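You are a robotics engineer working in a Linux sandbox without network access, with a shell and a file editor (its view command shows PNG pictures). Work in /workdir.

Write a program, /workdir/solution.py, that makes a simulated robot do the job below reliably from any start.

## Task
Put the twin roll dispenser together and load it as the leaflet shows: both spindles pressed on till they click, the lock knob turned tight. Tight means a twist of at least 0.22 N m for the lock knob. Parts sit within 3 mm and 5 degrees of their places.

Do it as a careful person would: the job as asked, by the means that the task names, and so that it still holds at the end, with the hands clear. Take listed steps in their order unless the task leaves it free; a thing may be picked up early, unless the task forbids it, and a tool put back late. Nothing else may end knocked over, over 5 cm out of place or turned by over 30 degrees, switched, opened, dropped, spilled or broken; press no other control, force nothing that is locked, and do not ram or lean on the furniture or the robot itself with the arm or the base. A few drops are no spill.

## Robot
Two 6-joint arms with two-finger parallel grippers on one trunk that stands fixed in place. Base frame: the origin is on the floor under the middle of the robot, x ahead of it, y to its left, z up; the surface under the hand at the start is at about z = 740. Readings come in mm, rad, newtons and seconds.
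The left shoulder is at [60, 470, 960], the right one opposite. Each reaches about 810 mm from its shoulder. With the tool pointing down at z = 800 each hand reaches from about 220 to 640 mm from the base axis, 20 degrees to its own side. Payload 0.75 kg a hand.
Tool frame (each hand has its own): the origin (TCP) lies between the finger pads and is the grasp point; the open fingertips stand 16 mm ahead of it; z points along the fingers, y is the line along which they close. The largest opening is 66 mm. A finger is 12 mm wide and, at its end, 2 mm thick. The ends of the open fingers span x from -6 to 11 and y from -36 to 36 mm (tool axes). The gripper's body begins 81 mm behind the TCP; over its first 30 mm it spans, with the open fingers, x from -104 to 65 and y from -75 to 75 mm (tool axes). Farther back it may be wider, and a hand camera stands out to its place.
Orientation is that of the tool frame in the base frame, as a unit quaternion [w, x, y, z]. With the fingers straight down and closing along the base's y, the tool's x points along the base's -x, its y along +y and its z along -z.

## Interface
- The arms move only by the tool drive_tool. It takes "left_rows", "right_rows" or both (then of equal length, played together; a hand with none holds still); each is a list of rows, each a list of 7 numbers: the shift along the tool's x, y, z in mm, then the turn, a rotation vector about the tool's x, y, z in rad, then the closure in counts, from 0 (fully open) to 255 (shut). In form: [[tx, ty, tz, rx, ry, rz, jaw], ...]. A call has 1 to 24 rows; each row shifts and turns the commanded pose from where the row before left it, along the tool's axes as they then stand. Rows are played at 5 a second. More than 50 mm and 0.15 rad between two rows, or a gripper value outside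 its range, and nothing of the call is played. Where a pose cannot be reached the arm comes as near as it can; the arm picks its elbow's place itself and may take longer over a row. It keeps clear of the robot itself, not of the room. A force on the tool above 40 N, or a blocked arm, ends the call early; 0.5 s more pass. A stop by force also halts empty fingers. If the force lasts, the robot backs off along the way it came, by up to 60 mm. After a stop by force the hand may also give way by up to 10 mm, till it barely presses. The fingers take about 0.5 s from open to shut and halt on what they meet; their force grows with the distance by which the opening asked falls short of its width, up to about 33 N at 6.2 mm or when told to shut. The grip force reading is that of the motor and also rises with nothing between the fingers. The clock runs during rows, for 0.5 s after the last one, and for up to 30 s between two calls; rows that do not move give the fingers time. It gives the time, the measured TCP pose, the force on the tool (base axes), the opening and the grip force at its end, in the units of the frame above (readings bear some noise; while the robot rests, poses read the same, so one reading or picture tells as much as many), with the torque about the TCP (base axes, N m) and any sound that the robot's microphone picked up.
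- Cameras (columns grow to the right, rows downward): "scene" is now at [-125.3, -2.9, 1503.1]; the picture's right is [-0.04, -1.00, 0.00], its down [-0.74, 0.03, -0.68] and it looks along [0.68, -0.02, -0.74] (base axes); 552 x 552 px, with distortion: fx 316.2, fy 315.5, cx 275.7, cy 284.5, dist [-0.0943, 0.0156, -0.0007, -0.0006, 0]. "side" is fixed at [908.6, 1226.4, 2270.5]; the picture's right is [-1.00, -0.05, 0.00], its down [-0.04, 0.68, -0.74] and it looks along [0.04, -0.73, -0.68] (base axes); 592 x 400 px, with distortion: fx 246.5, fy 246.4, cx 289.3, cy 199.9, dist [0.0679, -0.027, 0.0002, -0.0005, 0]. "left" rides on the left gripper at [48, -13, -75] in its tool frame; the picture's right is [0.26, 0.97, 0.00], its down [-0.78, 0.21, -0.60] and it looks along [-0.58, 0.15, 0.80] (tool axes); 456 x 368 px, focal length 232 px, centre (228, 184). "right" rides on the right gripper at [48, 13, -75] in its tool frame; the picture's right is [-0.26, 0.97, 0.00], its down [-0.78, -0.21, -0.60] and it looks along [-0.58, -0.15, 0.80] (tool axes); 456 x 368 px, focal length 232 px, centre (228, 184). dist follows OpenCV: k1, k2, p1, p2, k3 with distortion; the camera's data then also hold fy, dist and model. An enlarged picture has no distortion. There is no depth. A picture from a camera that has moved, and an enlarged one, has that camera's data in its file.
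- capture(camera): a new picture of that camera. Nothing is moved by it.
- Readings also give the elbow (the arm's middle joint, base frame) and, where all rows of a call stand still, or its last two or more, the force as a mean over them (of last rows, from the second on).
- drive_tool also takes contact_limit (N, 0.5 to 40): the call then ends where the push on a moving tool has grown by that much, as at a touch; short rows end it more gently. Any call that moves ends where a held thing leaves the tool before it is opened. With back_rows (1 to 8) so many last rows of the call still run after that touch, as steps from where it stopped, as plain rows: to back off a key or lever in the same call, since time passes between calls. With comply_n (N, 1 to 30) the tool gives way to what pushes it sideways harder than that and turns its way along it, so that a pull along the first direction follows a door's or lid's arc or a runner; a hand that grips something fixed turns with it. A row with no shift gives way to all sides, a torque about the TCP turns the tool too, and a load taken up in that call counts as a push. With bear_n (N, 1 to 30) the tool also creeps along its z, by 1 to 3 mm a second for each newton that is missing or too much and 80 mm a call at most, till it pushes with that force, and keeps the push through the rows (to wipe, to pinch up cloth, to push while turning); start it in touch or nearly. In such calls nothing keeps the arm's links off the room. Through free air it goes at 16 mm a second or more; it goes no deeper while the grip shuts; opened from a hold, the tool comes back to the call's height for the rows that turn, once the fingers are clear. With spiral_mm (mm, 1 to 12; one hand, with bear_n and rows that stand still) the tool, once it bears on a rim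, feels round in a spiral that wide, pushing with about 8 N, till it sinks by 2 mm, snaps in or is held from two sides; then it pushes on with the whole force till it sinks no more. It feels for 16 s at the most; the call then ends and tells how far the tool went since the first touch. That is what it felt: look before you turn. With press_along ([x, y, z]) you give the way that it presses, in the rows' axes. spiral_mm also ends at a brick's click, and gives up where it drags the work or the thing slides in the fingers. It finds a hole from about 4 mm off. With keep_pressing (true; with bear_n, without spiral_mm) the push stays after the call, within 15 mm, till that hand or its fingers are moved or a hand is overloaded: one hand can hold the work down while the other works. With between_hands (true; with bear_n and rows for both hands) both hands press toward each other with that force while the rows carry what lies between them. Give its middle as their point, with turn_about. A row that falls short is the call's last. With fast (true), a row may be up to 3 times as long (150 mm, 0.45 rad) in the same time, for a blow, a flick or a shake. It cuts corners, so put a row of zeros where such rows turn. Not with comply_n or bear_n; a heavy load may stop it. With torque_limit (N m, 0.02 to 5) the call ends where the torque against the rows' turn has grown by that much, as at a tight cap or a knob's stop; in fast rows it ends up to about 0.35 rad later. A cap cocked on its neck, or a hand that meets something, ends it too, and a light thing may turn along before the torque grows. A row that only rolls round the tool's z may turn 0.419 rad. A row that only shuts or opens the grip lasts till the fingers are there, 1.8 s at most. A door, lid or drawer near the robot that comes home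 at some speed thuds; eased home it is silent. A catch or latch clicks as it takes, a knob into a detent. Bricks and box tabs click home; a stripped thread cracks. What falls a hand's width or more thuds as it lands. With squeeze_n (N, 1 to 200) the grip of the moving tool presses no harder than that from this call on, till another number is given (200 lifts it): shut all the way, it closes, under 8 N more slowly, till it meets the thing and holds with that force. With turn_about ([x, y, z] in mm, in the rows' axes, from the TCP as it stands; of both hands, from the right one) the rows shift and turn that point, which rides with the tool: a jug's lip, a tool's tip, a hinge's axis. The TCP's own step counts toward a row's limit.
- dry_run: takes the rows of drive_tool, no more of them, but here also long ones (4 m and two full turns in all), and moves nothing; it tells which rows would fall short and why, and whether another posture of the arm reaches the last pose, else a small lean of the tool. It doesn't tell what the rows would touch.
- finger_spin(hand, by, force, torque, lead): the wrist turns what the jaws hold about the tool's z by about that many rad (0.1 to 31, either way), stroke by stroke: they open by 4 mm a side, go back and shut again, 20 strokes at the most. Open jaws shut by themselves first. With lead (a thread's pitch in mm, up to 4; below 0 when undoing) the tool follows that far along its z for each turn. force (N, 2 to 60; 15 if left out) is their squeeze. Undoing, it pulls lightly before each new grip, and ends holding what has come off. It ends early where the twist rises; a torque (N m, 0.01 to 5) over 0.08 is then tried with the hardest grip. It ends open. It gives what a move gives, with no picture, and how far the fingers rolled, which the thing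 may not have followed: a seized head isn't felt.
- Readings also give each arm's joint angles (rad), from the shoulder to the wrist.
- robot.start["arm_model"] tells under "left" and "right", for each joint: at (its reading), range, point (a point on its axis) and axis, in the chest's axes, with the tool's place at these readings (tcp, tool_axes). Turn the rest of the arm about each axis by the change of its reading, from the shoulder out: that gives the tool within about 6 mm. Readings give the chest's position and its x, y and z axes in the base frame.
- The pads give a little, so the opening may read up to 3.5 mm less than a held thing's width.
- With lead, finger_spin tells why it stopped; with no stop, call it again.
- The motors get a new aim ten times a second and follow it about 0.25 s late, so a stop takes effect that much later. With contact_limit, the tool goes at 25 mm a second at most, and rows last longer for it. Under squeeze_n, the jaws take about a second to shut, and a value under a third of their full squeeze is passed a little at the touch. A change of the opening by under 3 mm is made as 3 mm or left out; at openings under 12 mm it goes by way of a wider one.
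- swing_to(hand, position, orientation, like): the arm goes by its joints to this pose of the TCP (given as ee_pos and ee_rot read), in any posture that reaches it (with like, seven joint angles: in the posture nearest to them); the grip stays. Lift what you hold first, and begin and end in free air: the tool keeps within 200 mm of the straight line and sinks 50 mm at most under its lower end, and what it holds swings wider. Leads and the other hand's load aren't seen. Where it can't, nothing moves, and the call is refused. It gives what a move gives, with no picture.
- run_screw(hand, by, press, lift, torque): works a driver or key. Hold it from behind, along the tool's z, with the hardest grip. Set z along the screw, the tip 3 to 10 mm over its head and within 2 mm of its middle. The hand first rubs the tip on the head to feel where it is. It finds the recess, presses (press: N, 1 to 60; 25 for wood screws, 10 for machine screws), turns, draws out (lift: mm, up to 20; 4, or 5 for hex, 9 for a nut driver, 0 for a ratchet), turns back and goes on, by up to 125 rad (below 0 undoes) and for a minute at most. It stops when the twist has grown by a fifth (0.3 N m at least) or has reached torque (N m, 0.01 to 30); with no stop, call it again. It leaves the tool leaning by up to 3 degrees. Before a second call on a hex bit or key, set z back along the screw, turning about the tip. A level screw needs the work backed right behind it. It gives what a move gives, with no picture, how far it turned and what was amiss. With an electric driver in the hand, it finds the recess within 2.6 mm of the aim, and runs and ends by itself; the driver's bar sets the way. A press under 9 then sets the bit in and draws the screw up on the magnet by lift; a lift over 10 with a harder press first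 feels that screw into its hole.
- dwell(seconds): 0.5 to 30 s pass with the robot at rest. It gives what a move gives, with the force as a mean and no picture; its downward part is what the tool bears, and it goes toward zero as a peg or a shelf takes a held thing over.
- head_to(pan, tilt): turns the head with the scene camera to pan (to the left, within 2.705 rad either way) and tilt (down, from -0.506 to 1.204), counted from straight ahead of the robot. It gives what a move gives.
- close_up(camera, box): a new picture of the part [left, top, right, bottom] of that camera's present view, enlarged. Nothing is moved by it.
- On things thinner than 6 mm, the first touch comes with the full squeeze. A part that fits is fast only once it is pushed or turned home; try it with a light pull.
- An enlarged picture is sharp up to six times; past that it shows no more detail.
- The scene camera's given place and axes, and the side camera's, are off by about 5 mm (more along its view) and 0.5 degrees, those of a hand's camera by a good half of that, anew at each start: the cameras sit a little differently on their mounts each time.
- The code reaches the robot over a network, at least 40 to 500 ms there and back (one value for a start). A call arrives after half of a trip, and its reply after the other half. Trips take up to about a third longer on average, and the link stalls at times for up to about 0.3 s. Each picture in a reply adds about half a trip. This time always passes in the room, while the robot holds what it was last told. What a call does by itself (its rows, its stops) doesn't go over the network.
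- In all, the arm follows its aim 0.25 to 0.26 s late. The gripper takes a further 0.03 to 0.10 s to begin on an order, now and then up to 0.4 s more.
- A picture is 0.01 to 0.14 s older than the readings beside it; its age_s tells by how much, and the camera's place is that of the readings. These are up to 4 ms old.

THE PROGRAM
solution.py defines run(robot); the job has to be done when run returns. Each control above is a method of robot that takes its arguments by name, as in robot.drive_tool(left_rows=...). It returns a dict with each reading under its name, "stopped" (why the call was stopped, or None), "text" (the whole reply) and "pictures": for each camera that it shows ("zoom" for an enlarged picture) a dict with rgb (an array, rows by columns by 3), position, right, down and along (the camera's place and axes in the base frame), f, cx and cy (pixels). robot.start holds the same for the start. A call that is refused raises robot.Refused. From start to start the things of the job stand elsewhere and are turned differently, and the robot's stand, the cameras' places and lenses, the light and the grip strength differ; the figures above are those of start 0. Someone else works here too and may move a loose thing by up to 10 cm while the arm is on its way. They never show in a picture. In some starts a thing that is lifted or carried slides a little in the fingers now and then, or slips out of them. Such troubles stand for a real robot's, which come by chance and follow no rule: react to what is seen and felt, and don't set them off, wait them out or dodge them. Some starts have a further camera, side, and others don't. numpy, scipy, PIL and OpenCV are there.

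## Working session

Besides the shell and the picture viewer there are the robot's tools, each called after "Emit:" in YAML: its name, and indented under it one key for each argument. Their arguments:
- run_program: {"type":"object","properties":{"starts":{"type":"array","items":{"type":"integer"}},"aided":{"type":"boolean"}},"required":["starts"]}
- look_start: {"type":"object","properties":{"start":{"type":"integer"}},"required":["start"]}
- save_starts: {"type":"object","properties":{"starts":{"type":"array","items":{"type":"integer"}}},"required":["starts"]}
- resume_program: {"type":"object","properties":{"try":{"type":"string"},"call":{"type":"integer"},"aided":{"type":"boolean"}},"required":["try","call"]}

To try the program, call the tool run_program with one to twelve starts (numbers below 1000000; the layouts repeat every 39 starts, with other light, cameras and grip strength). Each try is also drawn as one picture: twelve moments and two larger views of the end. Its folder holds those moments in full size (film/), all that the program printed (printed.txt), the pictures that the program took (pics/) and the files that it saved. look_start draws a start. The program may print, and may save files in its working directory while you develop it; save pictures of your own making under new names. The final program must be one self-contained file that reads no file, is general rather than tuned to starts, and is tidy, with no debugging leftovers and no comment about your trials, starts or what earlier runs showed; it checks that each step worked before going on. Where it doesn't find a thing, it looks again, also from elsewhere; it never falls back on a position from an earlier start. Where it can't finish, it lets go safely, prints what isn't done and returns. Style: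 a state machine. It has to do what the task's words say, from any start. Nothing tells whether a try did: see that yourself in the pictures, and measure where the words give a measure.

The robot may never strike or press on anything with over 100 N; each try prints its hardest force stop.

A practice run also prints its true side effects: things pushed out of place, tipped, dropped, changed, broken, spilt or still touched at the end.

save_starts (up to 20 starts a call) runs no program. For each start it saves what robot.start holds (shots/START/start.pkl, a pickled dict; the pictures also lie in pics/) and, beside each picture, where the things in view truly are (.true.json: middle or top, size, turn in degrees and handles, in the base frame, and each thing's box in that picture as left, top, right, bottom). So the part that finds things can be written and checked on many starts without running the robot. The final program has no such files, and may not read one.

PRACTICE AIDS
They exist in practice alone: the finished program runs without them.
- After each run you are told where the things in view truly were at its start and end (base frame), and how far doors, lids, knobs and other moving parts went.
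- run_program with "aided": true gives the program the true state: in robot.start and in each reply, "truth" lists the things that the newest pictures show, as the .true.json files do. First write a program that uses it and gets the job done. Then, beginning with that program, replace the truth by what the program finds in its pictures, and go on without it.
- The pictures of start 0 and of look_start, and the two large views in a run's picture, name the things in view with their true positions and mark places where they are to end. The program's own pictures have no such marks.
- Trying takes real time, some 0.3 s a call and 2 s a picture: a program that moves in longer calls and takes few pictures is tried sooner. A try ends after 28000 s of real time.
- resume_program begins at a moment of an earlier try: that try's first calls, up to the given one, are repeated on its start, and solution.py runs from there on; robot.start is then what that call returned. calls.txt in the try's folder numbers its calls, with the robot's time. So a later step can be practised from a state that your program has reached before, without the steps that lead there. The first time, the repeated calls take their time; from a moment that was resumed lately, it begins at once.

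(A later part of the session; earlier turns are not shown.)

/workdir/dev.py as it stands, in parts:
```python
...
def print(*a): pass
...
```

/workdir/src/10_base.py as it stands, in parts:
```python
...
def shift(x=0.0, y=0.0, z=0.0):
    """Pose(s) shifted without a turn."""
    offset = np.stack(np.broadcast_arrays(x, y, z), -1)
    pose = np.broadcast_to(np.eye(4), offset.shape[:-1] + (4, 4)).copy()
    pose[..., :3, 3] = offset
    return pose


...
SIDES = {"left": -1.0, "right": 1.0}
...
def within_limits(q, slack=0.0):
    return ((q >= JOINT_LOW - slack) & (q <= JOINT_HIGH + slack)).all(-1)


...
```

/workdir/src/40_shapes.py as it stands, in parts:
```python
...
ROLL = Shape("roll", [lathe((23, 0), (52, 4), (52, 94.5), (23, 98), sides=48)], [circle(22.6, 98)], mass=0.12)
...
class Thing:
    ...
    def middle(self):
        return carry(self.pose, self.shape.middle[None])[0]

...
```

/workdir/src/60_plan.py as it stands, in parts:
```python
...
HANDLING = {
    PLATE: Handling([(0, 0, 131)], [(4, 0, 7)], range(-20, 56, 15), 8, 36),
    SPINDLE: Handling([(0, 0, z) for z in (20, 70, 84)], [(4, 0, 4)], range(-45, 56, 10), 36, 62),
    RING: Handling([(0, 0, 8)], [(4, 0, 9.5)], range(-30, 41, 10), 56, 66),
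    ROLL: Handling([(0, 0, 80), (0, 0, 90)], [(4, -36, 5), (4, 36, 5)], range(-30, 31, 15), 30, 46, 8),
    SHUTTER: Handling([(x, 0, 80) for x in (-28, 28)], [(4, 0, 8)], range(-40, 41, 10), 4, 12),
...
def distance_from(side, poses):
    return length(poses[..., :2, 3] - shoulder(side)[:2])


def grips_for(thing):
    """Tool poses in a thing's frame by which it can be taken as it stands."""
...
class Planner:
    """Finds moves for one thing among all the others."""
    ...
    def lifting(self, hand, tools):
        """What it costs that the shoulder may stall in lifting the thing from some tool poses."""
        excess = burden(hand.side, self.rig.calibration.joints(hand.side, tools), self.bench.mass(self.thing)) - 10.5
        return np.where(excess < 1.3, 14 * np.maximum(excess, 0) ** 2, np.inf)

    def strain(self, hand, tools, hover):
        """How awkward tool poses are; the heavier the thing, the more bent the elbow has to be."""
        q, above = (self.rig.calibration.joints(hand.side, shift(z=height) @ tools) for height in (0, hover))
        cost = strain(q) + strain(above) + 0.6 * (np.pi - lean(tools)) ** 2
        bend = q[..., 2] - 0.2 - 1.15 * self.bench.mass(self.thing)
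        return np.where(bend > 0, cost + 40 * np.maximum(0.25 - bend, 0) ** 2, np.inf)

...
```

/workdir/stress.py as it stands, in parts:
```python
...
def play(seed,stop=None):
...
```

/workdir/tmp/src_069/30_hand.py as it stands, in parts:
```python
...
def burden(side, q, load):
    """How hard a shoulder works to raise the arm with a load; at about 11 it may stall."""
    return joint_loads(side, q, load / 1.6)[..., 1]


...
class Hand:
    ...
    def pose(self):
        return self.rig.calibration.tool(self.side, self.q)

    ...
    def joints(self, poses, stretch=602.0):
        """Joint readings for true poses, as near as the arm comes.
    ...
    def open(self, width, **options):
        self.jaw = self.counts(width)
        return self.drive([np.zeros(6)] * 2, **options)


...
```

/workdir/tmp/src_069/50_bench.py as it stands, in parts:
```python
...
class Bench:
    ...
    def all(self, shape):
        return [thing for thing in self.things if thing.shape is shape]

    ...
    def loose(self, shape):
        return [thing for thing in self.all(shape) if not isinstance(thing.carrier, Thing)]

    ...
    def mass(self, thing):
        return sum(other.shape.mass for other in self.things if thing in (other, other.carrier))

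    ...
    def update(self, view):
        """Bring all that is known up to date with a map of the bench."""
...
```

```bash
cd /workdir; cat src/70_job.py
```

```text
# ------------------------------------------------------------------ the job

# Postures for the calibration, for the right arm: x, y, z, then pitch, tilt and roll in degrees.
TOUR = ((340, -470, 960, 0, 0, 0), (330, -250, 1000, -15, 0, 0), (380, -80, 950, 0, 0, -69),
        (420, -130, 960, 22, 0, 75), (520, -300, 950, 15, 0, 143), (520, -440, 960, 0, 0, -143),
        (450, -540, 1000, -10, 0, 75), (400, -350, 950, 0, 22, 29), (420, -220, 950, 0, -22, -29),
        (470, -30, 960, 35, 0, 0))
# Postures from which a hand camera looks behind things.
OUTLOOKS = ((440, -620, 1050, 0, 0, -140), (520, -540, 1050, 30, 0, -140), (480, -380, 1050, 15, 0, -140),
            (580, -260, 1050, 30, 0, -140), (600, -540, 1050, 15, 0, 140))

# The twist reading at which the knob counts as tight: what is asked for, plus the wrist's own friction.
TIGHT = 0.22 + 0.1
LEAD = 1.25 / (2 * np.pi)
# How far above its seat the cover is when its top meets the post.
ON_POST_TIP = 25.0


def tour_posture(x, y, z, pitch, tilt, roll):
    facing = turn(Z, np.arctan2(*(np.array([x, y]) - shoulder("right")[:2])[::-1]))
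    return joints_for("right", shift(x, y, z) @ facing @ turn(X, tilt * DEG) @ pointing(0, pitch * DEG, roll * DEG))


def around(points, margin):
    """Corners of a box around some points."""
    return np.array(list(itertools.product(*zip(points.min(0) - margin, points.max(0) + margin))))


def holds(hand, thing):
    """Whether the shut fingers stand as far apart as the thing is wide."""
    return max(HANDLING[thing.shape].width - 7, 1) < hand.width < HANDLING[thing.shape].width + 7


class Job:
    """The state machine. Each state is a method that does its work and returns the next state.

    After calibrate, each move of a part runs through

        survey -> check -> choose -> approach -> grip -> transport -> ... -> release -> survey

    with these states in the middle, until all seats are filled:

        to a spot on the bench   lower
        spindle                  align -> enter -> press
        brake ring, roll         align -> enter -> lower
        shutter                  align -> slot_in -> confirm_slot, or rehold if it has slid in the fingers
        cover                    align -> close -> drop_in
        lock knob                align -> thread -> regrip <-> screw, then regrip <-> tighten

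    search looks for a part that the survey does not show, orient finds out which way round a part
    stands, and revisit takes up the screwing again. A Trouble leads to recover, too many to give_up.
    """

    MOST_SETBACKS = 12
    MOST_PLANS = 60
    MOST_STROKES = 13

    def __init__(self, robot):
        self.rig, self.bench, self.seats = Rig(robot), Bench(), leaflet()
        self.wood_tones, self.move, self.plans, self.setbacks = {}, None, 0, []
        self.searched, self.first_hold, self.strokes, self.snug = False, None, 0, False

    def run(self, state):
        while state:
            try:
                state = state()
            except (Trouble, ValueError, LookupError, cv2.error) as trouble:
                state = self.after(trouble)

    def after(self, trouble):
        """Count a setback against the present step of the leaflet; gives the state that deals with it."""
        print(f"Setback: {trouble}.")
        self.setbacks.append(len(self.empty))
        if self.move:
            self.move.thing.mishaps += 1
        return self.recover if self.setbacks.count(len(self.empty)) < self.MOST_SETBACKS else self.give_up

    # -------- helpers

    @property
    def plate(self):
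        return self.bench.one(PLATE)

    @property
    def empty(self):
        return [seat for seat in self.seats if not seat.part]

    def load_of(self, hand):
        return next((thing for thing in self.bench.things if thing.carrier is hand), None)

    def travel(self, hand, pose):
        """Take a hand over everything to a pose; with a load it stays as low over that pose as is free."""
        load = self.load_of(hand)
        points = hand_points(hand.width)
        near, wide = (self.bench.relief(margin) for margin in (3, 21))
        if load:
            points = np.vstack([points, carry(inverse(hand.pose), skin(self.bench.with_riders(load), 16))])
            pose = shift(z=wide.depth(pose[None], points)[0] + 40) @ pose
        hand.follow(route(hand, hand.pose, pose, points, near, wide, hand.load)[0])

    def park(self, hand):
        """Take a hand out of the scene camera's way; with a load it stays over the bench."""
        if self.load_of(hand):
            self.travel(hand, self.rig.calibration.tool(hand.side, hand.q * (0, 1, 1, 1, 1, 1)))
        elif abs(hand.q - PARKED).max() > 0.1:
            self.travel(hand, self.rig.calibration.tool(hand.side, PARKED))
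            hand.swing(PARKED)

    def prepare(self, view):
        """Make a fresh view ready for finding things in it."""
        view.robot = [body for hand in self.rig.hands.values() for body in hand.bodies(view.camera)]
        if view.camera == "scene":
            view.robot.append((UPRIGHT, DECK))
        return sort_colours(view, self.bench.region(view), self.wood_tones)

    def look(self, camera, points=None):
        view = self.rig.view(camera, points)
        return [self.prepare(view)] if view else []

    def goal(self, height=0.0):
        """The pose of the moved thing at some height over its goal."""
        return shift(z=height) @ (self.plate.pose if self.move.seat else UPRIGHT) @ self.move.goal

    def tool_at(self, height):
        return self.goal(height) @ inverse(self.move.thing.local)

    def height(self):
        return self.move.thing.middle[2] - carry(self.goal(), self.move.thing.shape.middle[None])[0, 2]

    def poise(self, height, tolerance=0.9):
        """Hold the thing just above its goal, as exactly as the arm can."""
        self.move.hand.settle(self.tool_at(height), tolerance, self.move.thing.local[:3, 3])

    def sink(self, floor, force=9.0, step=9.0, most=20):
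        """Lower the held thing to a height over its goal, or till a force holds it up; gives the height.

        Where it stalls, the arm pushes harder, by most newtons at the most.
        """
        hand, push = self.move.hand, 0
        while (height := self.height()) > floor + 2 and push <= most:
            hand.go(self.tool_at(max(height - step, floor)), 4, push)
            self.confirm_hold()
            if self.height() > height - 1:
                if hand.forces[2] > force:
                    break
                push, step = push + 5, min(step, 5)
        return self.height()

    def feel_way_on(self, mouth, **gently):
        """Lower the held thing past a height at which it may catch; if it does, try a little to each side."""
        move, goal = self.move, self.move.goal
        for radius, angle in [(0, 0), *itertools.product((1.7, 3.2), np.arange(0, 720, 144) * DEG)]:
            move.goal = shift(radius * np.cos(angle), radius * np.sin(angle)) @ goal
            if radius:
                self.poise(mouth + 5)
            if self.sink(mouth - 7, **gently) < mouth - 4:
                return
        raise Trouble(f"the {move.thing.shape.name} does not find its way on")

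    def let_go(self):
        hand = self.move.hand
        hand.load = 0.0
        hand.go(hand.pose, push=0)
        hand.open(HANDLING[self.move.thing.shape].opening)

    def set_down(self, hand, thing):
        """Carry a held thing to a free spot, if there is a way, and lower it there until it rests."""
        with contextlib.suppress(Trouble):
            if move := Strategy(self.rig, self.bench, self.seats).putting_aside(thing):
                hand.follow(Planner(self.rig, self.bench, thing).carrying(move, hand.pose)[0])
        below = shift(z=TABLE - thing.points[:, 2].min()) @ thing.pose
        self.move = Move(0, hand, thing, inverse(thing.local), below, 0)
        with contextlib.suppress(Trouble):
            self.sink(-2)
        self.release()

    def confirm_hold(self):
        if not holds(self.move.hand, self.move.thing):
            raise Trouble(f"the {self.move.thing.shape.name} is not in the hand")

    def inspect(self, plate_too=True):
        """Look where the plate is and how the held thing lies in the fingers.

        If it is hidden, or has not shown in several grips, it is taken to lie as it was gripped.
        """
        hand, thing = self.move.hand, self.move.thing
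        points = around(np.vstack([thing.points, self.plate.points]), 12)
        views = self.look(hand.side, points) + self.look("scene", points)
        if plate_too:
            self.inspect_plate(views)
        before, fits = thing.local, []
        # Seen edge-on, the shutter fits a wrong swing almost as well as the true one.
        doubt = 0.3 if thing.shape is SHUTTER else 0.18
        for slide, swing in itertools.product((0, 10), (0, -12, 12, -24, 24)):
            thing.pose = shift(z=-slide) @ hand.pose @ turn(Y, swing * DEG) @ before
            score = judge(thing, views, self.bench.hiding(thing), IN_HAND, frame=hand.pose)
            if score is None and not fits:
                thing.local = before
                return
            handicap = doubt * bool(swing) + 0.1 * bool(slide)
            fits.append(((score or 0) - handicap, coverage(views[0], thing), thing.local))
            if (score or 0) > 0.65:
                break
        most = max(entry[1] for entry in fits) + 1
        score, _, thing.local = max(fits, key=lambda entry: entry[0] + 1.5 * entry[1] / most)
        if score < FAINT:
            thing.local = before
            if thing.mishaps < 4:
                thing.mishaps += 1
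                raise Trouble(f"the {thing.shape.name} does not show in the hand")

    def inspect_plate(self, views):
        """Refit the plate. Under the cover its edges mislead, so there only a clear shift counts."""
        plate, before = self.plate, self.plate.pose
        enough = max(SURE - 0.1 * self.move.thing.mishaps, FAINT)
        score = self.bench.track(plate, views, enough)
        if score is not None and score < enough:
            raise Trouble("the back plate is no longer where it was")
        if self.move.thing.shape is COVER and length(plate.points - carry(before, PLATE.points)).max() < 4:
            plate.pose = before

    def side_views(self, thing, bearings):
        """Look at a thing's long sides with the moving hand's camera, toward some bearings; the handiest first."""
        hand = self.move.hand
        hand.jaw = 0
        bearings, skews, gaps = np.reshape(np.meshgrid(bearings, (-0.45, 0, 0.45), (40, 100, 160)), (3, -1))
        facings = shift(*thing.pose[:3, 3]) @ turn(Z, bearings + skews)
        tools = facings @ shift(-thing.shape.high[1] - gaps, 0, 240) @ pointing(0)
        costs = strain(self.rig.calibration.joints(hand.side, tools)) + abs(skews) + 80 / gaps
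        costs[self.bench.relief(21).depth(tools, hand_points(hand.OPENING)) > -30] = np.inf
        for i in np.argsort(costs)[:min(np.isfinite(costs).sum(), 4)]:
            self.travel(hand, tools[i])
            yield self.look(hand.side, around(thing.points, 20))

    # -------- states

    def calibrate(self):
        """Fit the errors of the cameras and the arms to the grain of the bench."""
        rig, calibration = self.rig, self.rig.calibration
        for hand in rig.hands.values():
            hand.swing(PARKED)
        tiles = [rig.picture("scene", around(np.array([[x, y, TABLE]]), (125, 125, 0)))
                 for x in (370, 660) for y in range(-560, 561, 280)]
        given = picture_pose(tiles[0])
        grain = BenchMap([View("scene", tile, given) for tile in tiles])
        for side, hand in rig.hands.items():
            for x, y, *rest in TOUR if not calibration.knows(side) else ():
                hand.swing(tour_posture(x, y - 25 * (len(self.setbacks) % 3), *rest))
                picture = rig.picture(side)
                view = View(side, picture, picture_pose(picture))
                if matches := grain.locate(view):
                    calibration.add(view, picture_pose(picture), hand.q, matches, given)
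            hand.swing(PARKED)
        if not all(map(calibration.knows, SIDES)):
            raise Trouble("a hand camera does not recognise the bench")
        calibration.solve(given)
        return self.survey

    def survey(self):
        """With the arms out of the way, find where everything stands."""
        bench = self.bench
        for hand in self.rig.hands.values():
            self.park(hand)
        tiles = [self.rig.view("scene", around(np.array([[560, y, TABLE]]), (350, 190, 0)))
                 for y in (-185, 185, -555, 555)]
        view = BenchMap(tiles).view
        if not bench.top.any():
            bench.outline_top(view)
        bench.update(self.prepare(view))
        return self.check if self.plate else self.search

    def check(self):
        """See that the part that was put on last sits in its place; if not, it is loose again.

        The spindles and the knob are known to be fast by their click and by the twist.
        """
        seat = self.move and self.move.seat
        if not seat or not seat.part or seat.shape in (SPINDLE, KNOB):
            return self.choose
        part = seat.part
        views = self.look("scene", around(np.vstack([part.points, self.plate.points]), 12))
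        if seat.shape is not COVER:
            self.bench.track(self.plate, views)
        if seat.shape is SHUTTER:
            views += next(self.side_views(part, heading(self.plate.pose) + np.pi / 2), [])
        seen = self.bench.find_over(part, views, seat.mouth + 12)
        self.park(self.move.hand)
        if seen and seen.middle[2] < part.middle[2] + 5 and lean(seen.pose) < 6 * DEG:
            return self.choose
        seat.part = None
        self.bench.things.remove(part)
        self.bench.dropped.add(part.shape)
        if seen:
            self.bench.things.append(seen)
        raise Trouble(f"the {seat.shape.name} does not sit in its place")

    def search(self):
        """Look for missing parts from above, with the hand cameras."""
        bench = self.bench
        self.searched = True
        for hand in [hand for hand in self.rig.hands.values() if not self.load_of(hand)]:
            for x, y, *attitude in OUTLOOKS:
                if bench.missing():
                    self.travel(hand, self.rig.calibration.tool(hand.side, tour_posture(x, y, *attitude)))
                    bench.search(self.look(hand.side)[0])
            self.park(hand)
        for shape in (PLATE, self.empty[0].shape):
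            if not bench.loose(shape):
                raise Trouble(f"the {shape.name} does not show")
        return self.choose

    def choose(self):
        """Plan the next move: a part to its seat or to a stopover, or the plate into better reach."""
        if not self.empty:
            print("The dispenser is put together and loaded.")
            return None
        if self.strokes:
            return self.revisit
        self.plans += 1
        if self.plans > self.MOST_PLANS:
            return self.give_up
        shape = self.empty[0].shape
        if not self.bench.loose(shape) or (self.bench.missing() and not self.searched):
            return self.search
        unfinished = self.move if self.move and self.load_of(self.move.hand) else None
        self.move = Strategy(self.rig, self.bench, self.empty).next_move() or unfinished
        if not self.move:
            raise Trouble(f"there is no way to fit the {shape.name}")
        if self.move.thing.carrier:
            return self.transport
        return self.approach if self.move.thing.oriented else self.orient

    def orient(self):
        """Look at the cover's long sides from close by, until it is clear which of them has the window."""
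        cover = self.move.thing
        for views in self.side_views(cover, heading(cover.pose) + np.array([90, 270]) * DEG):
            if self.bench.reorient(cover, views) > 0.05:
                break
        cover.oriented = True
        return self.choose

    def approach(self):
        """Bring the open hand over the thing and see that it is still there, the way round that it was taken to be."""
        move, hand, thing = self.move, self.move.hand, self.move.thing
        self.park(next(other for other in self.rig.hands.values() if other is not hand))
        hand.jaw = hand.counts(HANDLING[thing.shape].opening)
        self.travel(hand, shift(z=PICK_HOVER) @ thing.pose @ move.grip)
        before, points = Thing(thing.shape, thing.pose), around(thing.points, 15)
        views = self.look(hand.side, points) + self.look("scene", points)
        if thing.shape.tumbles and thing.shape in self.bench.dropped:
            self.bench.find_rest(thing, views)
        score = self.bench.track(thing, views)
        if lies(thing.pose):
            self.bench.reorient(thing, views)
        if length(as_step(inverse(before.pose) @ thing.pose)[3:]) > 25 * DEG:
            return self.choose
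        if score is not None and score < FAINT and thing.mishaps and thing.shape not in (PLATE, SHUTTER):
            self.bench.things.remove(thing)
        if score is not None and score < SURE or length(thing.middle - before.middle) > 10:
            raise Trouble(f"the {thing.shape.name} is no longer where it was")
        return self.grip

    def grip(self):
        """Lower the fingers around the thing, step by step in case they meet something, and shut them."""
        move, hand, thing = self.move, self.move.hand, self.move.thing
        way, pick = HANDLING[thing.shape], thing.pose @ move.grip
        hand.settle(shift(z=PICK_HOVER - 10) @ pick, 2.0)
        for height in (20, 4):
            hand.go(shift(z=height) @ pick, 8)
            if hand.pose[2, 3] > pick[2, 3] + height + 6:
                raise Trouble(f"the fingers met something over the {thing.shape.name}")
        hand.settle(pick, 1.2)
        self.rig.clicked = False
        hand.open(0, squeeze_n=way.squeeze)
        self.confirm_hold()
        thing.put_on(hand)
        thing.local = shift(y=inverse(move.grip)[1, 3] - thing.local[1, 3]) @ thing.local
        self.first_hold, hand.load = thing.local, self.bench.mass(thing)
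        return self.transport

    def transport(self):
        """Carry the thing over everything until it is right above its goal."""
        move, hand = self.move, self.move.hand
        move.grip = inverse(move.thing.local)
        path, _ = Planner(self.rig, self.bench, move.thing).carrying(move, hand.pose)
        if move.seat:
            path = path[:(length(path[:, :2, 3] - path[-1, :2, 3]) < 0.3).argmax() + 1]
        hand.follow(path)
        self.confirm_hold()
        if move.seat:
            return self.align
        return self.rehold if move.thing.shape is SHUTTER else self.lower

    def align(self):
        """Set the thing just over its seat by what the cameras show."""
        move, hand, thing = self.move, self.move.hand, self.move.thing
        for _ in range(4):
            planned = self.tool_at(0)
            self.inspect()
            if length(carry(planned, FINGER.points) - carry(self.tool_at(0), FINGER.points)).max() > 12:
                return self.choose
            miss = length(thing.points - carry(self.goal(move.hover), thing.shape.points)).max()
            if self.height() > move.hover + 10:
                hand.go(self.tool_at(self.height()))
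            self.poise(move.hover)
            if miss < 3:
                break
        return {SHUTTER: self.slot_in, COVER: self.close, KNOB: self.thread}.get(thing.shape, self.enter)

    def enter(self):
        """Start the thing onto its peg or spindle."""
        self.feel_way_on(self.move.seat.mouth)
        return self.press if self.move.thing.shape is SPINDLE else self.lower

    def lower(self):
        """Lower the thing to where it is let go, and see that nothing holds it off the bench."""
        move = self.move
        if self.sink(move.rise + 6 if move.seat and move.rise else -2) > move.rise + 8 and not move.seat:
            self.inspect(plate_too=False)
            if self.height() > move.rise + 8 and move.thing.mishaps < 2:
                raise Trouble(f"the {move.thing.shape.name} does not reach the bench")
        return self.release

    def close(self):
        """Lower the cover over the rolls, with its front wall well clear of the shutter, and onto the post."""
        move, hand = self.move, self.move.hand
        for height in range(130, 35, -13):
            aim = self.goal(height) @ shift(y=-5) @ inverse(move.thing.local)
            hand.go(aim, 5)
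            if length(hand.pose[:3, 3] - aim[:3, 3]) > 7:
                raise Trouble("the cover met something on its way down")
        self.poise(ON_POST_TIP + 6)
        self.feel_way_on(ON_POST_TIP, step=4.5, most=5)
        return self.drop_in

    def drop_in(self):
        """Lower the cover into the plate's rim; where it lands on the rim, lift it and try it turned a little."""
        move, hand, goal = self.move, self.move.hand, self.move.goal
        for twist in (0, 0.4, -0.4, 0, 0.8, -0.8, 1.3, -1.3, 2, -2):
            move.goal = goal @ turn(Z, twist * DEG)
            self.poise(14)
            if self.sink(-2, step=3.5, most=5) < 1.5:
                return self.release
            hand.go(self.tool_at(16), 4, push=0)
            self.inspect(plate_too=False)
        raise Trouble("the cover does not drop into the plate's rim")

    def slot_in(self):
        """Dip the shutter's corner under the fingers into the slot, slide it to the slot's end and set it upright."""
        move, hand, mouth = self.move, self.move.hand, self.move.seat.mouth
        grip = inverse(move.thing.local)
        end = np.sign(grip[0, 3])
        corner = shift(end * SHUTTER.high[0])

        def lead(inset, across, height, tilt):
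            hand.go(self.goal(height) @ slanted(grip, inset, across, tilt), 2, push=0)
            return (inverse(self.goal() @ corner) @ move.thing.pose @ corner)[:3, 3]

        inset = 7 + 7 * (move.thing.mishaps % 2)
        for offset in (0, 1.7, -1.7, 0, 3, -3):
            lead(inset, offset, mouth + 5, 8)
            hand.settle(self.goal(mouth + 5) @ slanted(grip, inset, offset), 1.0, (move.thing.local @ corner)[:3, 3])
            height, stalls = mouth + 5, 0
            while height > mouth - 5.5 and stalls < 2:
                before, (_, across, height) = height, lead(inset, offset, height - 4.5, 8)
                stalls += height > before - 1
            if stalls < 2 and abs(across) < 5:
                along, across, height = lead(-5, across, mouth - 7, 7)
                if height < mouth - 2:
                    break
        else:
            raise Trouble("the shutter does not find its slot")
        lead(-end * along - 1, across, mouth - 6, -1)
        goal, move.goal = move.goal, move.goal @ shift(along, across)
        self.sink(-2)
        move.goal = goal
        return self.confirm_slot

    def confirm_slot(self):
        """See that the shutter's lower edge is all the way down in the slot before it is let go."""
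        felt = self.height()
        self.inspect()
        corners = np.outer((-1, 1), SHUTTER.high * (1, 0, 0))
        misses = carry(inverse(self.goal()) @ self.move.thing.pose, corners) - corners
        allowed = 7 + 2 * self.move.thing.mishaps
        if felt > 5 or (abs(misses) > (allowed, 4.5, allowed)).any():
            raise Trouble("the shutter does not stand in its slot")
        return self.release

    def rehold(self):
        """Press the shutter's lower edge on the bench with loose fingers, so that it slides back to its first hold."""
        hand, shutter = self.move.hand, self.move.thing
        shutter.local = self.first_hold
        shutter.mishaps += due_for_rehold(shutter)
        hand.go(self.tool_at(40), push=0)
        self.sink(0, most=5)
        hand.open(0, squeeze_n=2)
        if self.sink(-1, step=5) < 4:
            hand.open(HANDLING[SHUTTER].opening)
        hand.open(0, squeeze_n=HANDLING[SHUTTER].squeeze)
        self.confirm_hold()
        return self.choose

    def press(self):
        """Push a spindle down until it clicks."""
        hand = self.move.hand
        for push in range(14, 85, 7):
            if self.rig.clicked or hand.go(self.tool_at(max(0, self.height() - 4)), 4, push)["stopped"]:
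                break
        hand.go(self.tool_at(max(0, self.height())), push=0)
        if not self.rig.clicked:
            raise Trouble("the spindle did not click")
        return self.release

    def thread(self):
        """Set the knob on the post with the wrist turned back, and see that a first stroke draws it on."""
        move, hand, knob = self.move, self.move.hand, self.move.thing
        hand.roll(-hand.ROLL_RANGE - hand.rolled, 0.41)
        move.goal = move.goal @ turn(Z, heading(knob.pose) - heading(self.goal()))
        aim = np.zeros(2)
        for _ in range(4):
            hand.settle(shift(*aim) @ self.tool_at(move.seat.mouth + 3), 0.6, knob.local[:3, 3])
            touch = self.sink(0, 5, 3)
            miss = (knob.pose - self.goal())[:2, 3]
            aim -= 0.5 * miss
            if length(miss) < 1:
                break
        stroke = np.arange(0, 2 * hand.ROLL_RANGE, 0.14)
        hand.follow(self.goal(touch - 1 - LEAD * stroke) @ turn(Z, -stroke) @ inverse(knob.local), push=9)
        if 0.5 < touch - self.height() < 3.5:
            self.strokes = 1
            self.inspect()
            if length((knob.pose - self.goal())[:2, 3]) < 1.8:
                return self.regrip
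        self.strokes = 0
        hand.roll(-hand.ROLL_RANGE - 0.2 - hand.rolled, 0.41)
        hand.go(shift(z=12) @ hand.pose, 3, push=0)
        raise Trouble("the lock knob does not catch the thread")

    def screw(self):
        """Turn the knob by one stroke, pushing so that the dispenser does not turn along."""
        hand = self.move.hand
        hand.bear_down(8)
        self.snug = bool(hand.roll(hand.ROLL_RANGE - hand.rolled, 0.24, torque_limit=0.15)["stopped"])
        return self.regrip

    def tighten(self):
        """Turn the snug knob on in small steps until the twist shows that it is tight."""
        hand, twists, held = self.move.hand, [0], 0
        hand.bear_down(12)
        while len(twists) < 16 and held < TIGHT + 0.08 and self.height() > -4:
            hand.roll(0.08, 0.1)
            twists.append(hand.twist)
            held = max(held, np.mean(twists[-2:]))
        self.snug = held > TIGHT / 2
        return self.release if held > TIGHT else self.regrip

    def regrip(self):
        """Let the knob go, turn the wrist back and take the knob again where the camera shows it."""
        hand, knob = self.move.hand, self.move.thing
        self.let_go()
        knob.put_on(self.plate)
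        self.strokes += 1
        if self.strokes > self.MOST_STROKES:
            return self.give_up
        hand.roll(-KNOB.period * int((hand.ROLL_RANGE + 0.1 + hand.rolled) / KNOB.period), 0.41)
        seen = Thing(KNOB, shift(*knob.pose[:3, 3]) @ turn(Z, heading(knob.pose)))
        views = self.look(hand.side, around(knob.points, 10))
        if (judge(seen, views, [], ON_POST) or 0) > SURE:
            knob.pose = seen.pose
        yaw = heading(hand.pose) + wrap(6 * (heading(knob.pose) - heading(hand.pose))) / 6
        hand.settle(shift(*knob.pose[:3, 3] + (0, 0, 24)) @ turn(Z, yaw) @ turn(X, np.pi), 1.0)
        hand.open(0)
        knob.put_on(hand)
        if not holds(hand, knob) or self.strokes > 6 and not self.snug and self.height() > 5:
            self.strokes = 0
            raise Trouble("the lock knob is not on the thread")
        return self.tighten if self.snug else self.screw

    def revisit(self):
        """Come back to the knob that is on the post but not yet tight."""
        self.travel(self.move.hand, self.goal(35) @ self.move.grip)
        return self.regrip

    def release(self):
        """Open the fingers and note where the thing now is."""
        move, thing = self.move, self.move.thing
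        self.let_go()
        thing.put_on(self.plate if move.seat else None)
        thing.pose = self.goal()
        if move.seat:
            move.seat.part = thing
        return self.survey

    def recover(self):
        """Let go of what is not properly held or must not be lifted, and take stock."""
        if self.move:
            hand, thing, seat = self.move.hand, self.move.thing, self.move.seat
            if thing.carrier is hand and self.strokes:
                thing.put_on(self.plate)
            elif thing.carrier is hand and seat and seat.shape is SPINDLE and self.rig.clicked:
                return self.release
            elif thing.carrier is hand and not holds(hand, thing):
                if seat and seat.shape not in (SPINDLE, KNOB) and length((thing.pose - self.goal())[:2, 3]) < 12:
                    return self.release
                self.bench.drop(thing)
            if not self.load_of(hand):
                self.let_go()
        return self.survey if self.rig.calibration.values.any() else self.calibrate

    def give_up(self):
        """Put down what is held, take the hands away and tell what is left."""
        print("Not done:", ", ".join(seat.shape.name for seat in self.empty) + ".")
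        with contextlib.suppress(Trouble):
            self.recover()
        for hand in self.rig.hands.values():
            with contextlib.suppress(Trouble):
                if load := self.load_of(hand):
                    self.set_down(hand, load)
                self.park(hand)
        return None


def run(robot):
    job = Job(robot)
    job.run(job.calibrate)
```

```bash
cd /workdir; pkill -f stress.py; cat > an83.py <<'EOF'
import stress as S,sys
globals().update({k:v for k,v in vars(S).items() if not k.startswith('__')})
for seed in map(int,sys.argv[1:]):
    J=play(seed); b=J.bench
    pickle.dump([(t.shape.name,t.pose) for t in b.things],open('tmp/f%d.pkl'%seed,'wb'))
    for part in b.loose(ROLL):
        print('roll',part.middle.round(),[round(distance_from(s,part.pose)) for s in SIDES],'mass',b.mass(part))
        for pitches in (range(-30,31,15),range(-30,46,15),range(30,51,5)):
            HANDLING[ROLL].pitches=pitches
            P=Planner(J.rig,b,part); g=grips_for(part); tools=part.pose@g
            for h in J.rig.hands.values():
                q=J.rig.calibration.joints(h.side,tools); qa=J.rig.calibration.joints(h.side,shift(z=50)@tools)
                ok=within_limits(q); oka=within_limits(qa)
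                if np.isfinite(q).all(1).any():
                    print('  ',pitches,h.side,len(g),'reach',np.isfinite(q).all(1).sum(),'lim',ok.sum(),'above',(ok&oka).sum(),'maxelbow',np.nanmax(q[:,2]).round(2),'burden',np.nanmin(burden(h.side,q,b.mass(part))).round(1),'strain',np.isfinite(P.strain(h,tools,50)).sum(),'lift',np.isfinite(P.lifting(h,tools)).sum(),'pick',{k.side:(np.isfinite(c).sum(),c.min().round(1)) for k,c in P.picking.items()})
    HANDLING[ROLL].pitches=range(-30,31,15)
EOF
python3 an83.py 124 55 93 170; cat src/30_hand.py
```

```text
124 L7 15s n9 [r<3 345,600] ~ [P>14 345,60] s<3 [s<5 465,457] s< r< r< R< [P<6 390,-45]M0.59 FAIL@9 there is no way to fit the roll
roll [737. 300. 789.] [698, 1026] mass 0.12
   range(-30, 31, 15) left 240 reach 10 lim 2 above 0 maxelbow 0.55 burden 10.3 strain 0 lift 10 pick {}
   range(-30, 46, 15) left 288 reach 22 lim 13 above 10 maxelbow 0.97 burden 9.9 strain 10 lift 22 pick {'left': (np.int64(10), np.float64(0.6))}
   range(30, 51, 5) left 240 reach 45 lim 37 above 34 maxelbow 1.07 burden 9.8 strain 34 lift 45 pick {'left': (np.int64(34), np.float64(0.6))}
55 L16 18s n9 ~ [R<3 360,405] [s<4 510,487] [r<3 600,435] [P>16 420,120] s< s< r< r> R< ~ FAIL@9 there is no way to fit the roll
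roll [737. 237. 789.] [716, 979] mass 0.12
   range(-30, 46, 15) left 288 reach 9 lim 8 above 8 maxelbow 0.87 burden 10.2 strain 8 lift 9 pick {'left': (np.int64(8), np.float64(1.1))}
   range(30, 51, 5) left 240 reach 32 lim 27 above 22 maxelbow 0.98 burden 10.0 strain 22 lift 32 pick {'left': (np.int64(22), np.float64(0.8))}
93 L15 13s n9 [s<4 405,352] [P>5 330,15] s< s< r< r< ~ [R<6 435,450] R< [k>3 480,-660] FAIL@9 there is no way to fit the roll
roll [728. 223. 789.] [713, 962] mass 0.12
   range(-30, 31, 15) left 240 reach 3 lim 0 above 0 maxelbow 0.37 burden 10.5 strain 0 lift 3 pick {}
   range(-30, 46, 15) left 288 reach 13 lim 10 above 10 maxelbow 0.91 burden 10.1 strain 10 lift 13 pick {'left': (np.int64(10), np.float64(1.0))}
   range(30, 51, 5) left 240 reach 36 lim 30 above 26 maxelbow 1.02 burden 10.0 strain 26 lift 36 pick {'left': (np.int64(26), np.float64(0.8))}
170 L14 14s n10 [R<3 585,390] [r<3 510,495] ~ [P>18 450,150] s> s< r< r< R< [P< 390,-45]M0.59 ~ [P> 390,-105]M0.59 FAIL@10 there is no way to fit the roll
roll [603.  -7. 789.] [723, 713] mass 0.12
   range(-30, 31, 15) right 240 reach 2 lim 0 above 0 maxelbow 0.35 burden 10.5 strain 0 lift 2 pick {}
   range(-30, 46, 15) left 288 reach 8 lim 8 above 8 maxelbow 0.83 burden 10.3 strain 8 lift 8 pick {'left': (np.int64(8), np.float64(1.3)), 'right': (np.int64(10), np.float64(1.0))}
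   range(-30, 46, 15) right 288 reach 12 lim 10 above 10 maxelbow 0.91 burden 10.1 strain 10 lift 12 pick {'left': (np.int64(8), np.float64(1.3)), 'right': (np.int64(10), np.float64(1.0))}
   range(30, 51, 5) left 240 reach 31 lim 23 above 21 maxelbow 0.95 burden 10.1 strain 21 lift 31 pick {'left': (np.int64(21), np.float64(1.5)), 'right': (np.int64(26), np.float64(0.9))}
   range(30, 51, 5) right 240 reach 36 lim 30 above 26 maxelbow 1.02 burden 10.0 strain 26 lift 36 pick {'left': (np.int64(21), np.float64(1.5)), 'right': (np.int64(26), np.float64(0.9))}


# -------------------------------------------------------------------- hands

class Trouble(Exception):
    """A move did not go as planned; the job takes stock before it goes on."""


def joint_loads(side, q, load):
    """Torques (N m) that the arm's weight and a load (kg) put on the joints."""
    links = link_poses(side, q)
    masses = ((1, 0.8, (42, 0, 210)), (2, 0.6, (0, 0, 150)), (4, 0.9, (0, 0, 90)), (5, load, (0, 0, HAND)))
    torques = np.zeros(np.shape(q))
    for joint, axis in ((1, Y), (2, Y), (3, Z), (4, Y)):
        link = links[joint]
        direction = link[..., :3, axis] * (SIDES[side] if axis == Z else 1)
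        for carrier, mass, centre in masses:
            if carrier >= joint:
                arm = carry(links[carrier], np.array([centre]))[..., 0, :] - link[..., :3, 3]
                torques[..., joint] -= 0.00981 * mass * np.cross(direction, arm)[..., 2]
    return torques


def burden(side, q, load):
    """How hard a shoulder works to raise the arm with a load; at about 11 it may stall."""
    return joint_loads(side, q, load / 1.6)[..., 1]


def between(start, end, steps):
    """Poses along the straight way from one pose to another, without the first."""
    spin = as_step(inverse(start) @ end)[3:]
    return np.array([make_pose(start[:3, :3] @ cv2.Rodrigues(spin * t)[0],
                               start[:3, 3] + t * (end[:3, 3] - start[:3, 3]))
                     for t in np.arange(1, steps + 1) / steps])


class Hand:
    """One arm with its gripper, steered to true poses in spite of its soft joints.

    A joint rests short of its command by a sag that grows with its torque and by
    a band of friction on the side that it came from. The commands lead by both,
    and what is left over is learnt from move to move.
    """

    SAG = np.array([0, 2.8, 2.6, 3.0, 3.0, 0]) / 1000
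    BAND = np.array([1.0, 3.0, 2.0, 1.2, 1.5, 1.5]) / 1000
    BAND_PER_TORQUE = np.array([0, 1.25, 1.2, 0, 0, 0]) / 1000
    OPENING = 66.0
    ROLL_RANGE = 2.7

    def __init__(self, rig, side):
        self.rig, self.side = rig, side
        self.read(rig.robot.start)
        self.command = self.read_pose
        self.ways, self.extra_sag, self.extra_band = np.zeros((3, 6))
        self.jaw, self.load = 0, 0.0

    def read(self, reply):
        w, x, y, z = reply[self.side + "_ee_rot"]
        self.read_pose = make_pose(Rotation.from_quat([x, y, z, w]).as_matrix(), reply[self.side + "_ee_pos"])
        self.q = joints_for(self.side, self.read_pose)
        if np.isnan(self.q).any():
            self.q = np.delete(reply[self.side + "_joint angles"], 2)
        self.width = reply[self.side + "_grip_width"]
        self.forces = np.array(reply.get(self.side + "_mean force", reply[self.side + "_ft_force"]))
        self.twist = reply[self.side + "_wrist_torque"][2]

    @property
    def pose(self):
        return self.rig.calibration.tool(self.side, self.q)

    @property
    def rolled(self):
        """How far the wrist is turned about the tool's z axis."""
        return SIDES[self.side] * self.q[5]

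    def bodies(self, camera):
        """What of this arm may hide things from a camera."""
        bodies = [(self.pose @ pose, solid) for pose, solid in gripper_bodies(self.width)]
        if camera == self.side:
            return bodies[:2]
        return bodies + [(link, ARM_LINK) for link in link_poses(self.side, self.q)[1:3]]

    def wrists(self, poses):
        """Where the wrist is for some tool poses, from the shoulder."""
        wrists = inverse(self.rig.calibration.mount[self.side]) @ poses @ shift(z=-HAND)
        return wrists[..., :3, 3] - shoulder(self.side)

    def joints(self, poses, stretch=602.0):
        """Joint readings for true poses, as near as the arm comes.

        It draws in to keep the wrist within a stretch of the shoulder; at the wrist's limit the tool leans.
        """
        wrist = self.wrists(poses)
        spare = np.sqrt(np.maximum(stretch ** 2 - wrist[..., 2] ** 2, 0)) - length(wrist[..., :2])
        inward = np.minimum(spare, 0)[..., None] * unit(wrist[..., :2])
        q = self.rig.calibration.joints(self.side, shift(inward[..., 0], inward[..., 1]) @ poses)
        q[..., 4] = np.minimum(q[..., 4], JOINT_HIGH[4] + 0.07)
        return q

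    def commands(self, path, push=0.0):
        """Commanded poses that take the joints along a path, with some downward push (N) to spare."""
        ways = []
        for step in np.diff(np.vstack([self.q, path]), axis=0):
            self.ways = np.where(abs(step) > 1e-3, np.sign(step), self.ways)
            ways.append(self.ways)
        torques = joint_loads(self.side, path, self.load - push / 9.81)
        band = self.BAND + self.BAND_PER_TORQUE * abs(torques) + self.extra_band
        return tool_pose(self.side, path - self.SAG * torques + self.extra_sag + np.array(ways) * band)

    def learn(self, target):
        miss = np.clip(target - self.q, -0.012, 0.012)
        self.extra_sag = np.clip(self.extra_sag + 0.6 * miss, -0.03, 0.03)
        self.extra_band = np.clip(self.extra_band + 0.08 * miss * self.ways, -self.BAND, 2 * self.BAND)

    def drive(self, rows, **options):
        """Play rows of six numbers at the present jaw; gives the last reply."""
        rows = [[*map(float, row), self.jaw] for row in rows]
        for first in range(0, len(rows), 24):
            reply = self.rig.act("drive_tool", **{self.side + "_rows": rows[first:first + 24]}, **options)
            if reply["stopped"]:
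                self.command = self.read_pose
                break
        return reply

    def follow(self, poses, push=None, restarts=3):
        """Take the tool through true poses: with a push where it may touch, else through free air.

        With a straight elbow the joints' friction reads as a large force, and the shoulder may stall.
        So there it goes slowly, and where it is stopped with no force left at rest, it starts again.
        """
        path, rows = self.joints(poses), []
        if length(path[-1] - self.q) > 0.5:
            self.extra_sag /= 2
        for command, elbow in zip(self.commands(path, push or 0.0), path[:, 2]):
            step = as_step(inverse(self.command) @ command)
            pace = np.interp(elbow, (0.7, 1.4), (0.15, 1)) if push is None else 1
            parts = int(max(length(step[:3]) / 48, length(step[3:]) / 0.145) / pace) + 1
            for pose in between(self.command, command, parts):
                rows.append(as_step(inverse(self.command) @ pose))
                self.command = pose
        reply = self.drive(rows + [np.zeros(6)] * 2)
        if push is None:
            stalled = re.search("passed its limit|was blocked", str(reply["stopped"])) and length(self.forces) < 18
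            if stalled and restarts and (self.q[2] < 0.9 or burden(self.side, self.q, self.load) > 10):
                reached = length(path - self.q).argmin()
                return self.follow(poses[min(reached + 1, len(poses) - 1):], None, restarts - 1)
            if reply["stopped"]:
                raise Trouble(f"the {self.side} hand was stopped: {reply['stopped']}")
            if length(self.pose[:3, 3] - poses[-1, :3, 3]) > 30:
                self.command = self.read_pose
                raise Trouble(f"the {self.side} hand did not get to its aim")
            self.learn(path[-1])
        return reply

    def go(self, pose, pace=20.0, push=None):
        """Move straight to a true pose, by pace mm a row at most."""
        step = as_step(inverse(self.pose) @ pose)
        steps = int(max(length(step[:3]) / pace, length(step[3:]) / 0.1)) + 2
        return self.follow(between(self.pose, pose, steps), push)

    def settle(self, pose, tolerance=0.6, point=(0, 0, 0)):
        """Go to a pose and correct until a point of the tool is within the tolerance, or it bears on something."""
        point = np.array([point], float)
        for _ in range(5):
            miss = (carry(pose, point) - carry(self.pose, point))[0]
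            if length(as_step(inverse(self.pose) @ pose)[3:]) > 0.008:
                self.go(pose)
            elif length(miss * [1, 1, 0.4]) > tolerance and (self.forces[2] < 8 or miss[2] > 0):
                self.go(shift(*miss) @ self.pose)
            else:
                break

    def bear_down(self, force):
        """Push down on what is held until the force shows."""
        rest = shift(z=-2) @ self.pose
        for push in range(force, force + 30, 6):
            if self.forces[2] < force:
                self.go(rest, push=push)

    def roll(self, angle, pace, **options):
        """Turn the wrist alone, by pace rad a row at most."""
        rows = int(abs(angle) / pace) + 1
        self.command = self.command @ turn(Z, angle)
        return self.drive([[0, 0, 0, 0, 0, angle / rows]] * rows + [np.zeros(6)] * 2, **options)

    def swing(self, q):
        """Go by the joints to a posture."""
        self.command = self.commands(np.array([q]))[0]
        x, y, z, w = Rotation.from_matrix(self.command[:3, :3]).as_quat()
        reply = self.rig.act("swing_to", hand=self.side, position=self.command[:3, 3].tolist(),
                             orientation=[w, x, y, z], like=np.insert(q, 2, 0).tolist())
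        if reply["stopped"]:
            self.command = self.read_pose
            raise Trouble(f"the {self.side} arm was stopped: {reply['stopped']}")

    def counts(self, width):
        return int(round(255 * (1 - width / self.OPENING)))

    def open(self, width, **options):
        self.jaw = self.counts(width)
        return self.drive([np.zeros(6)] * 2, **options)


class Rig:
    """The robot with its calibration: both hands and the cameras."""

    def __init__(self, robot):
        self.robot, self.calibration, self.clicked = robot, Calibration(), False
        self.hands = {side: Hand(self, side) for side in SIDES}
        self.lenses = {camera: dict(robot.start["pictures"][camera]) for camera in ("scene", *SIDES)}
        self.gains = {camera: white_balance(View(camera, picture, picture_pose(picture)))
                      for camera, picture in self.lenses.items()}
        self.mounts = {side: inverse(hand.read_pose) @ picture_pose(self.lenses[side])
                       for side, hand in self.hands.items()}

    def call(self, control, **arguments):
        try:
            reply = getattr(self.robot, control)(**arguments)
        except self.robot.Refused as refusal:
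            raise Trouble(f"{control} was refused: {refusal}") from None
        self.clicked |= bool(re.search(r"heard: .*snap", reply["text"]))
        return reply

    def act(self, control, **arguments):
        reply = self.call(control, **arguments)
        for hand in self.hands.values():
            hand.read(reply)
        return reply

    def camera_pose(self, camera, picture=None):
        """True pose of a camera, now or when it took a picture."""
        if camera == "scene":
            return self.calibration.camera_pose(camera, picture_pose(picture or self.lenses[camera]))
        hand = self.hands[camera]
        given = picture_pose(picture) if picture else hand.read_pose @ self.mounts[camera]
        return self.calibration.camera_pose(camera, given, hand.q)

    def picture(self, camera, points=None):
        """A hand camera's whole picture, or any camera's enlarged one around some points."""
        if points is None:
            return self.balanced(camera, self.call("capture", camera=camera)["pictures"][camera])
        lens = self.lenses[camera]
        size = np.array(lens["rgb"].shape[1::-1])
        local = carry(inverse(self.camera_pose(camera)), np.asarray(points, float))
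        local[:, 2] = np.maximum(local[:, 2], 0.58 * length(local[:, :2]))
        matrix = np.array([[lens["f"], 0, lens["cx"]], [0, lens.get("fy", lens["f"]), lens["cy"]], [0, 0, 1]])
        pixels = cv2.projectPoints(local, np.zeros(3), np.zeros(3), matrix,
                                   np.array(lens.get("dist", np.zeros(5))))[0][:, 0]
        low, high = np.clip(pixels.min(0), 0, size), np.clip(pixels.max(0), 0, size)
        if (high - low).min() < 1:
            return None
        extent = size * np.clip(((high - low) / size).max(), 0.17, 1)
        corner = np.clip((low + high - extent) / 2, 0, size - extent)
        box = np.round(np.r_[corner, corner + extent]).astype(int).tolist()
        return self.balanced(camera, self.call("close_up", camera=camera, box=box)["pictures"]["zoom"])

    def balanced(self, camera, picture):
        return {**picture, "rgb": np.uint8(np.rint(picture["rgb"][..., :3] * self.gains[camera]))}

    def view(self, camera, points=None):
        picture = self.picture(camera, points)
        return picture and View(camera, picture, self.camera_pose(camera, picture))
```

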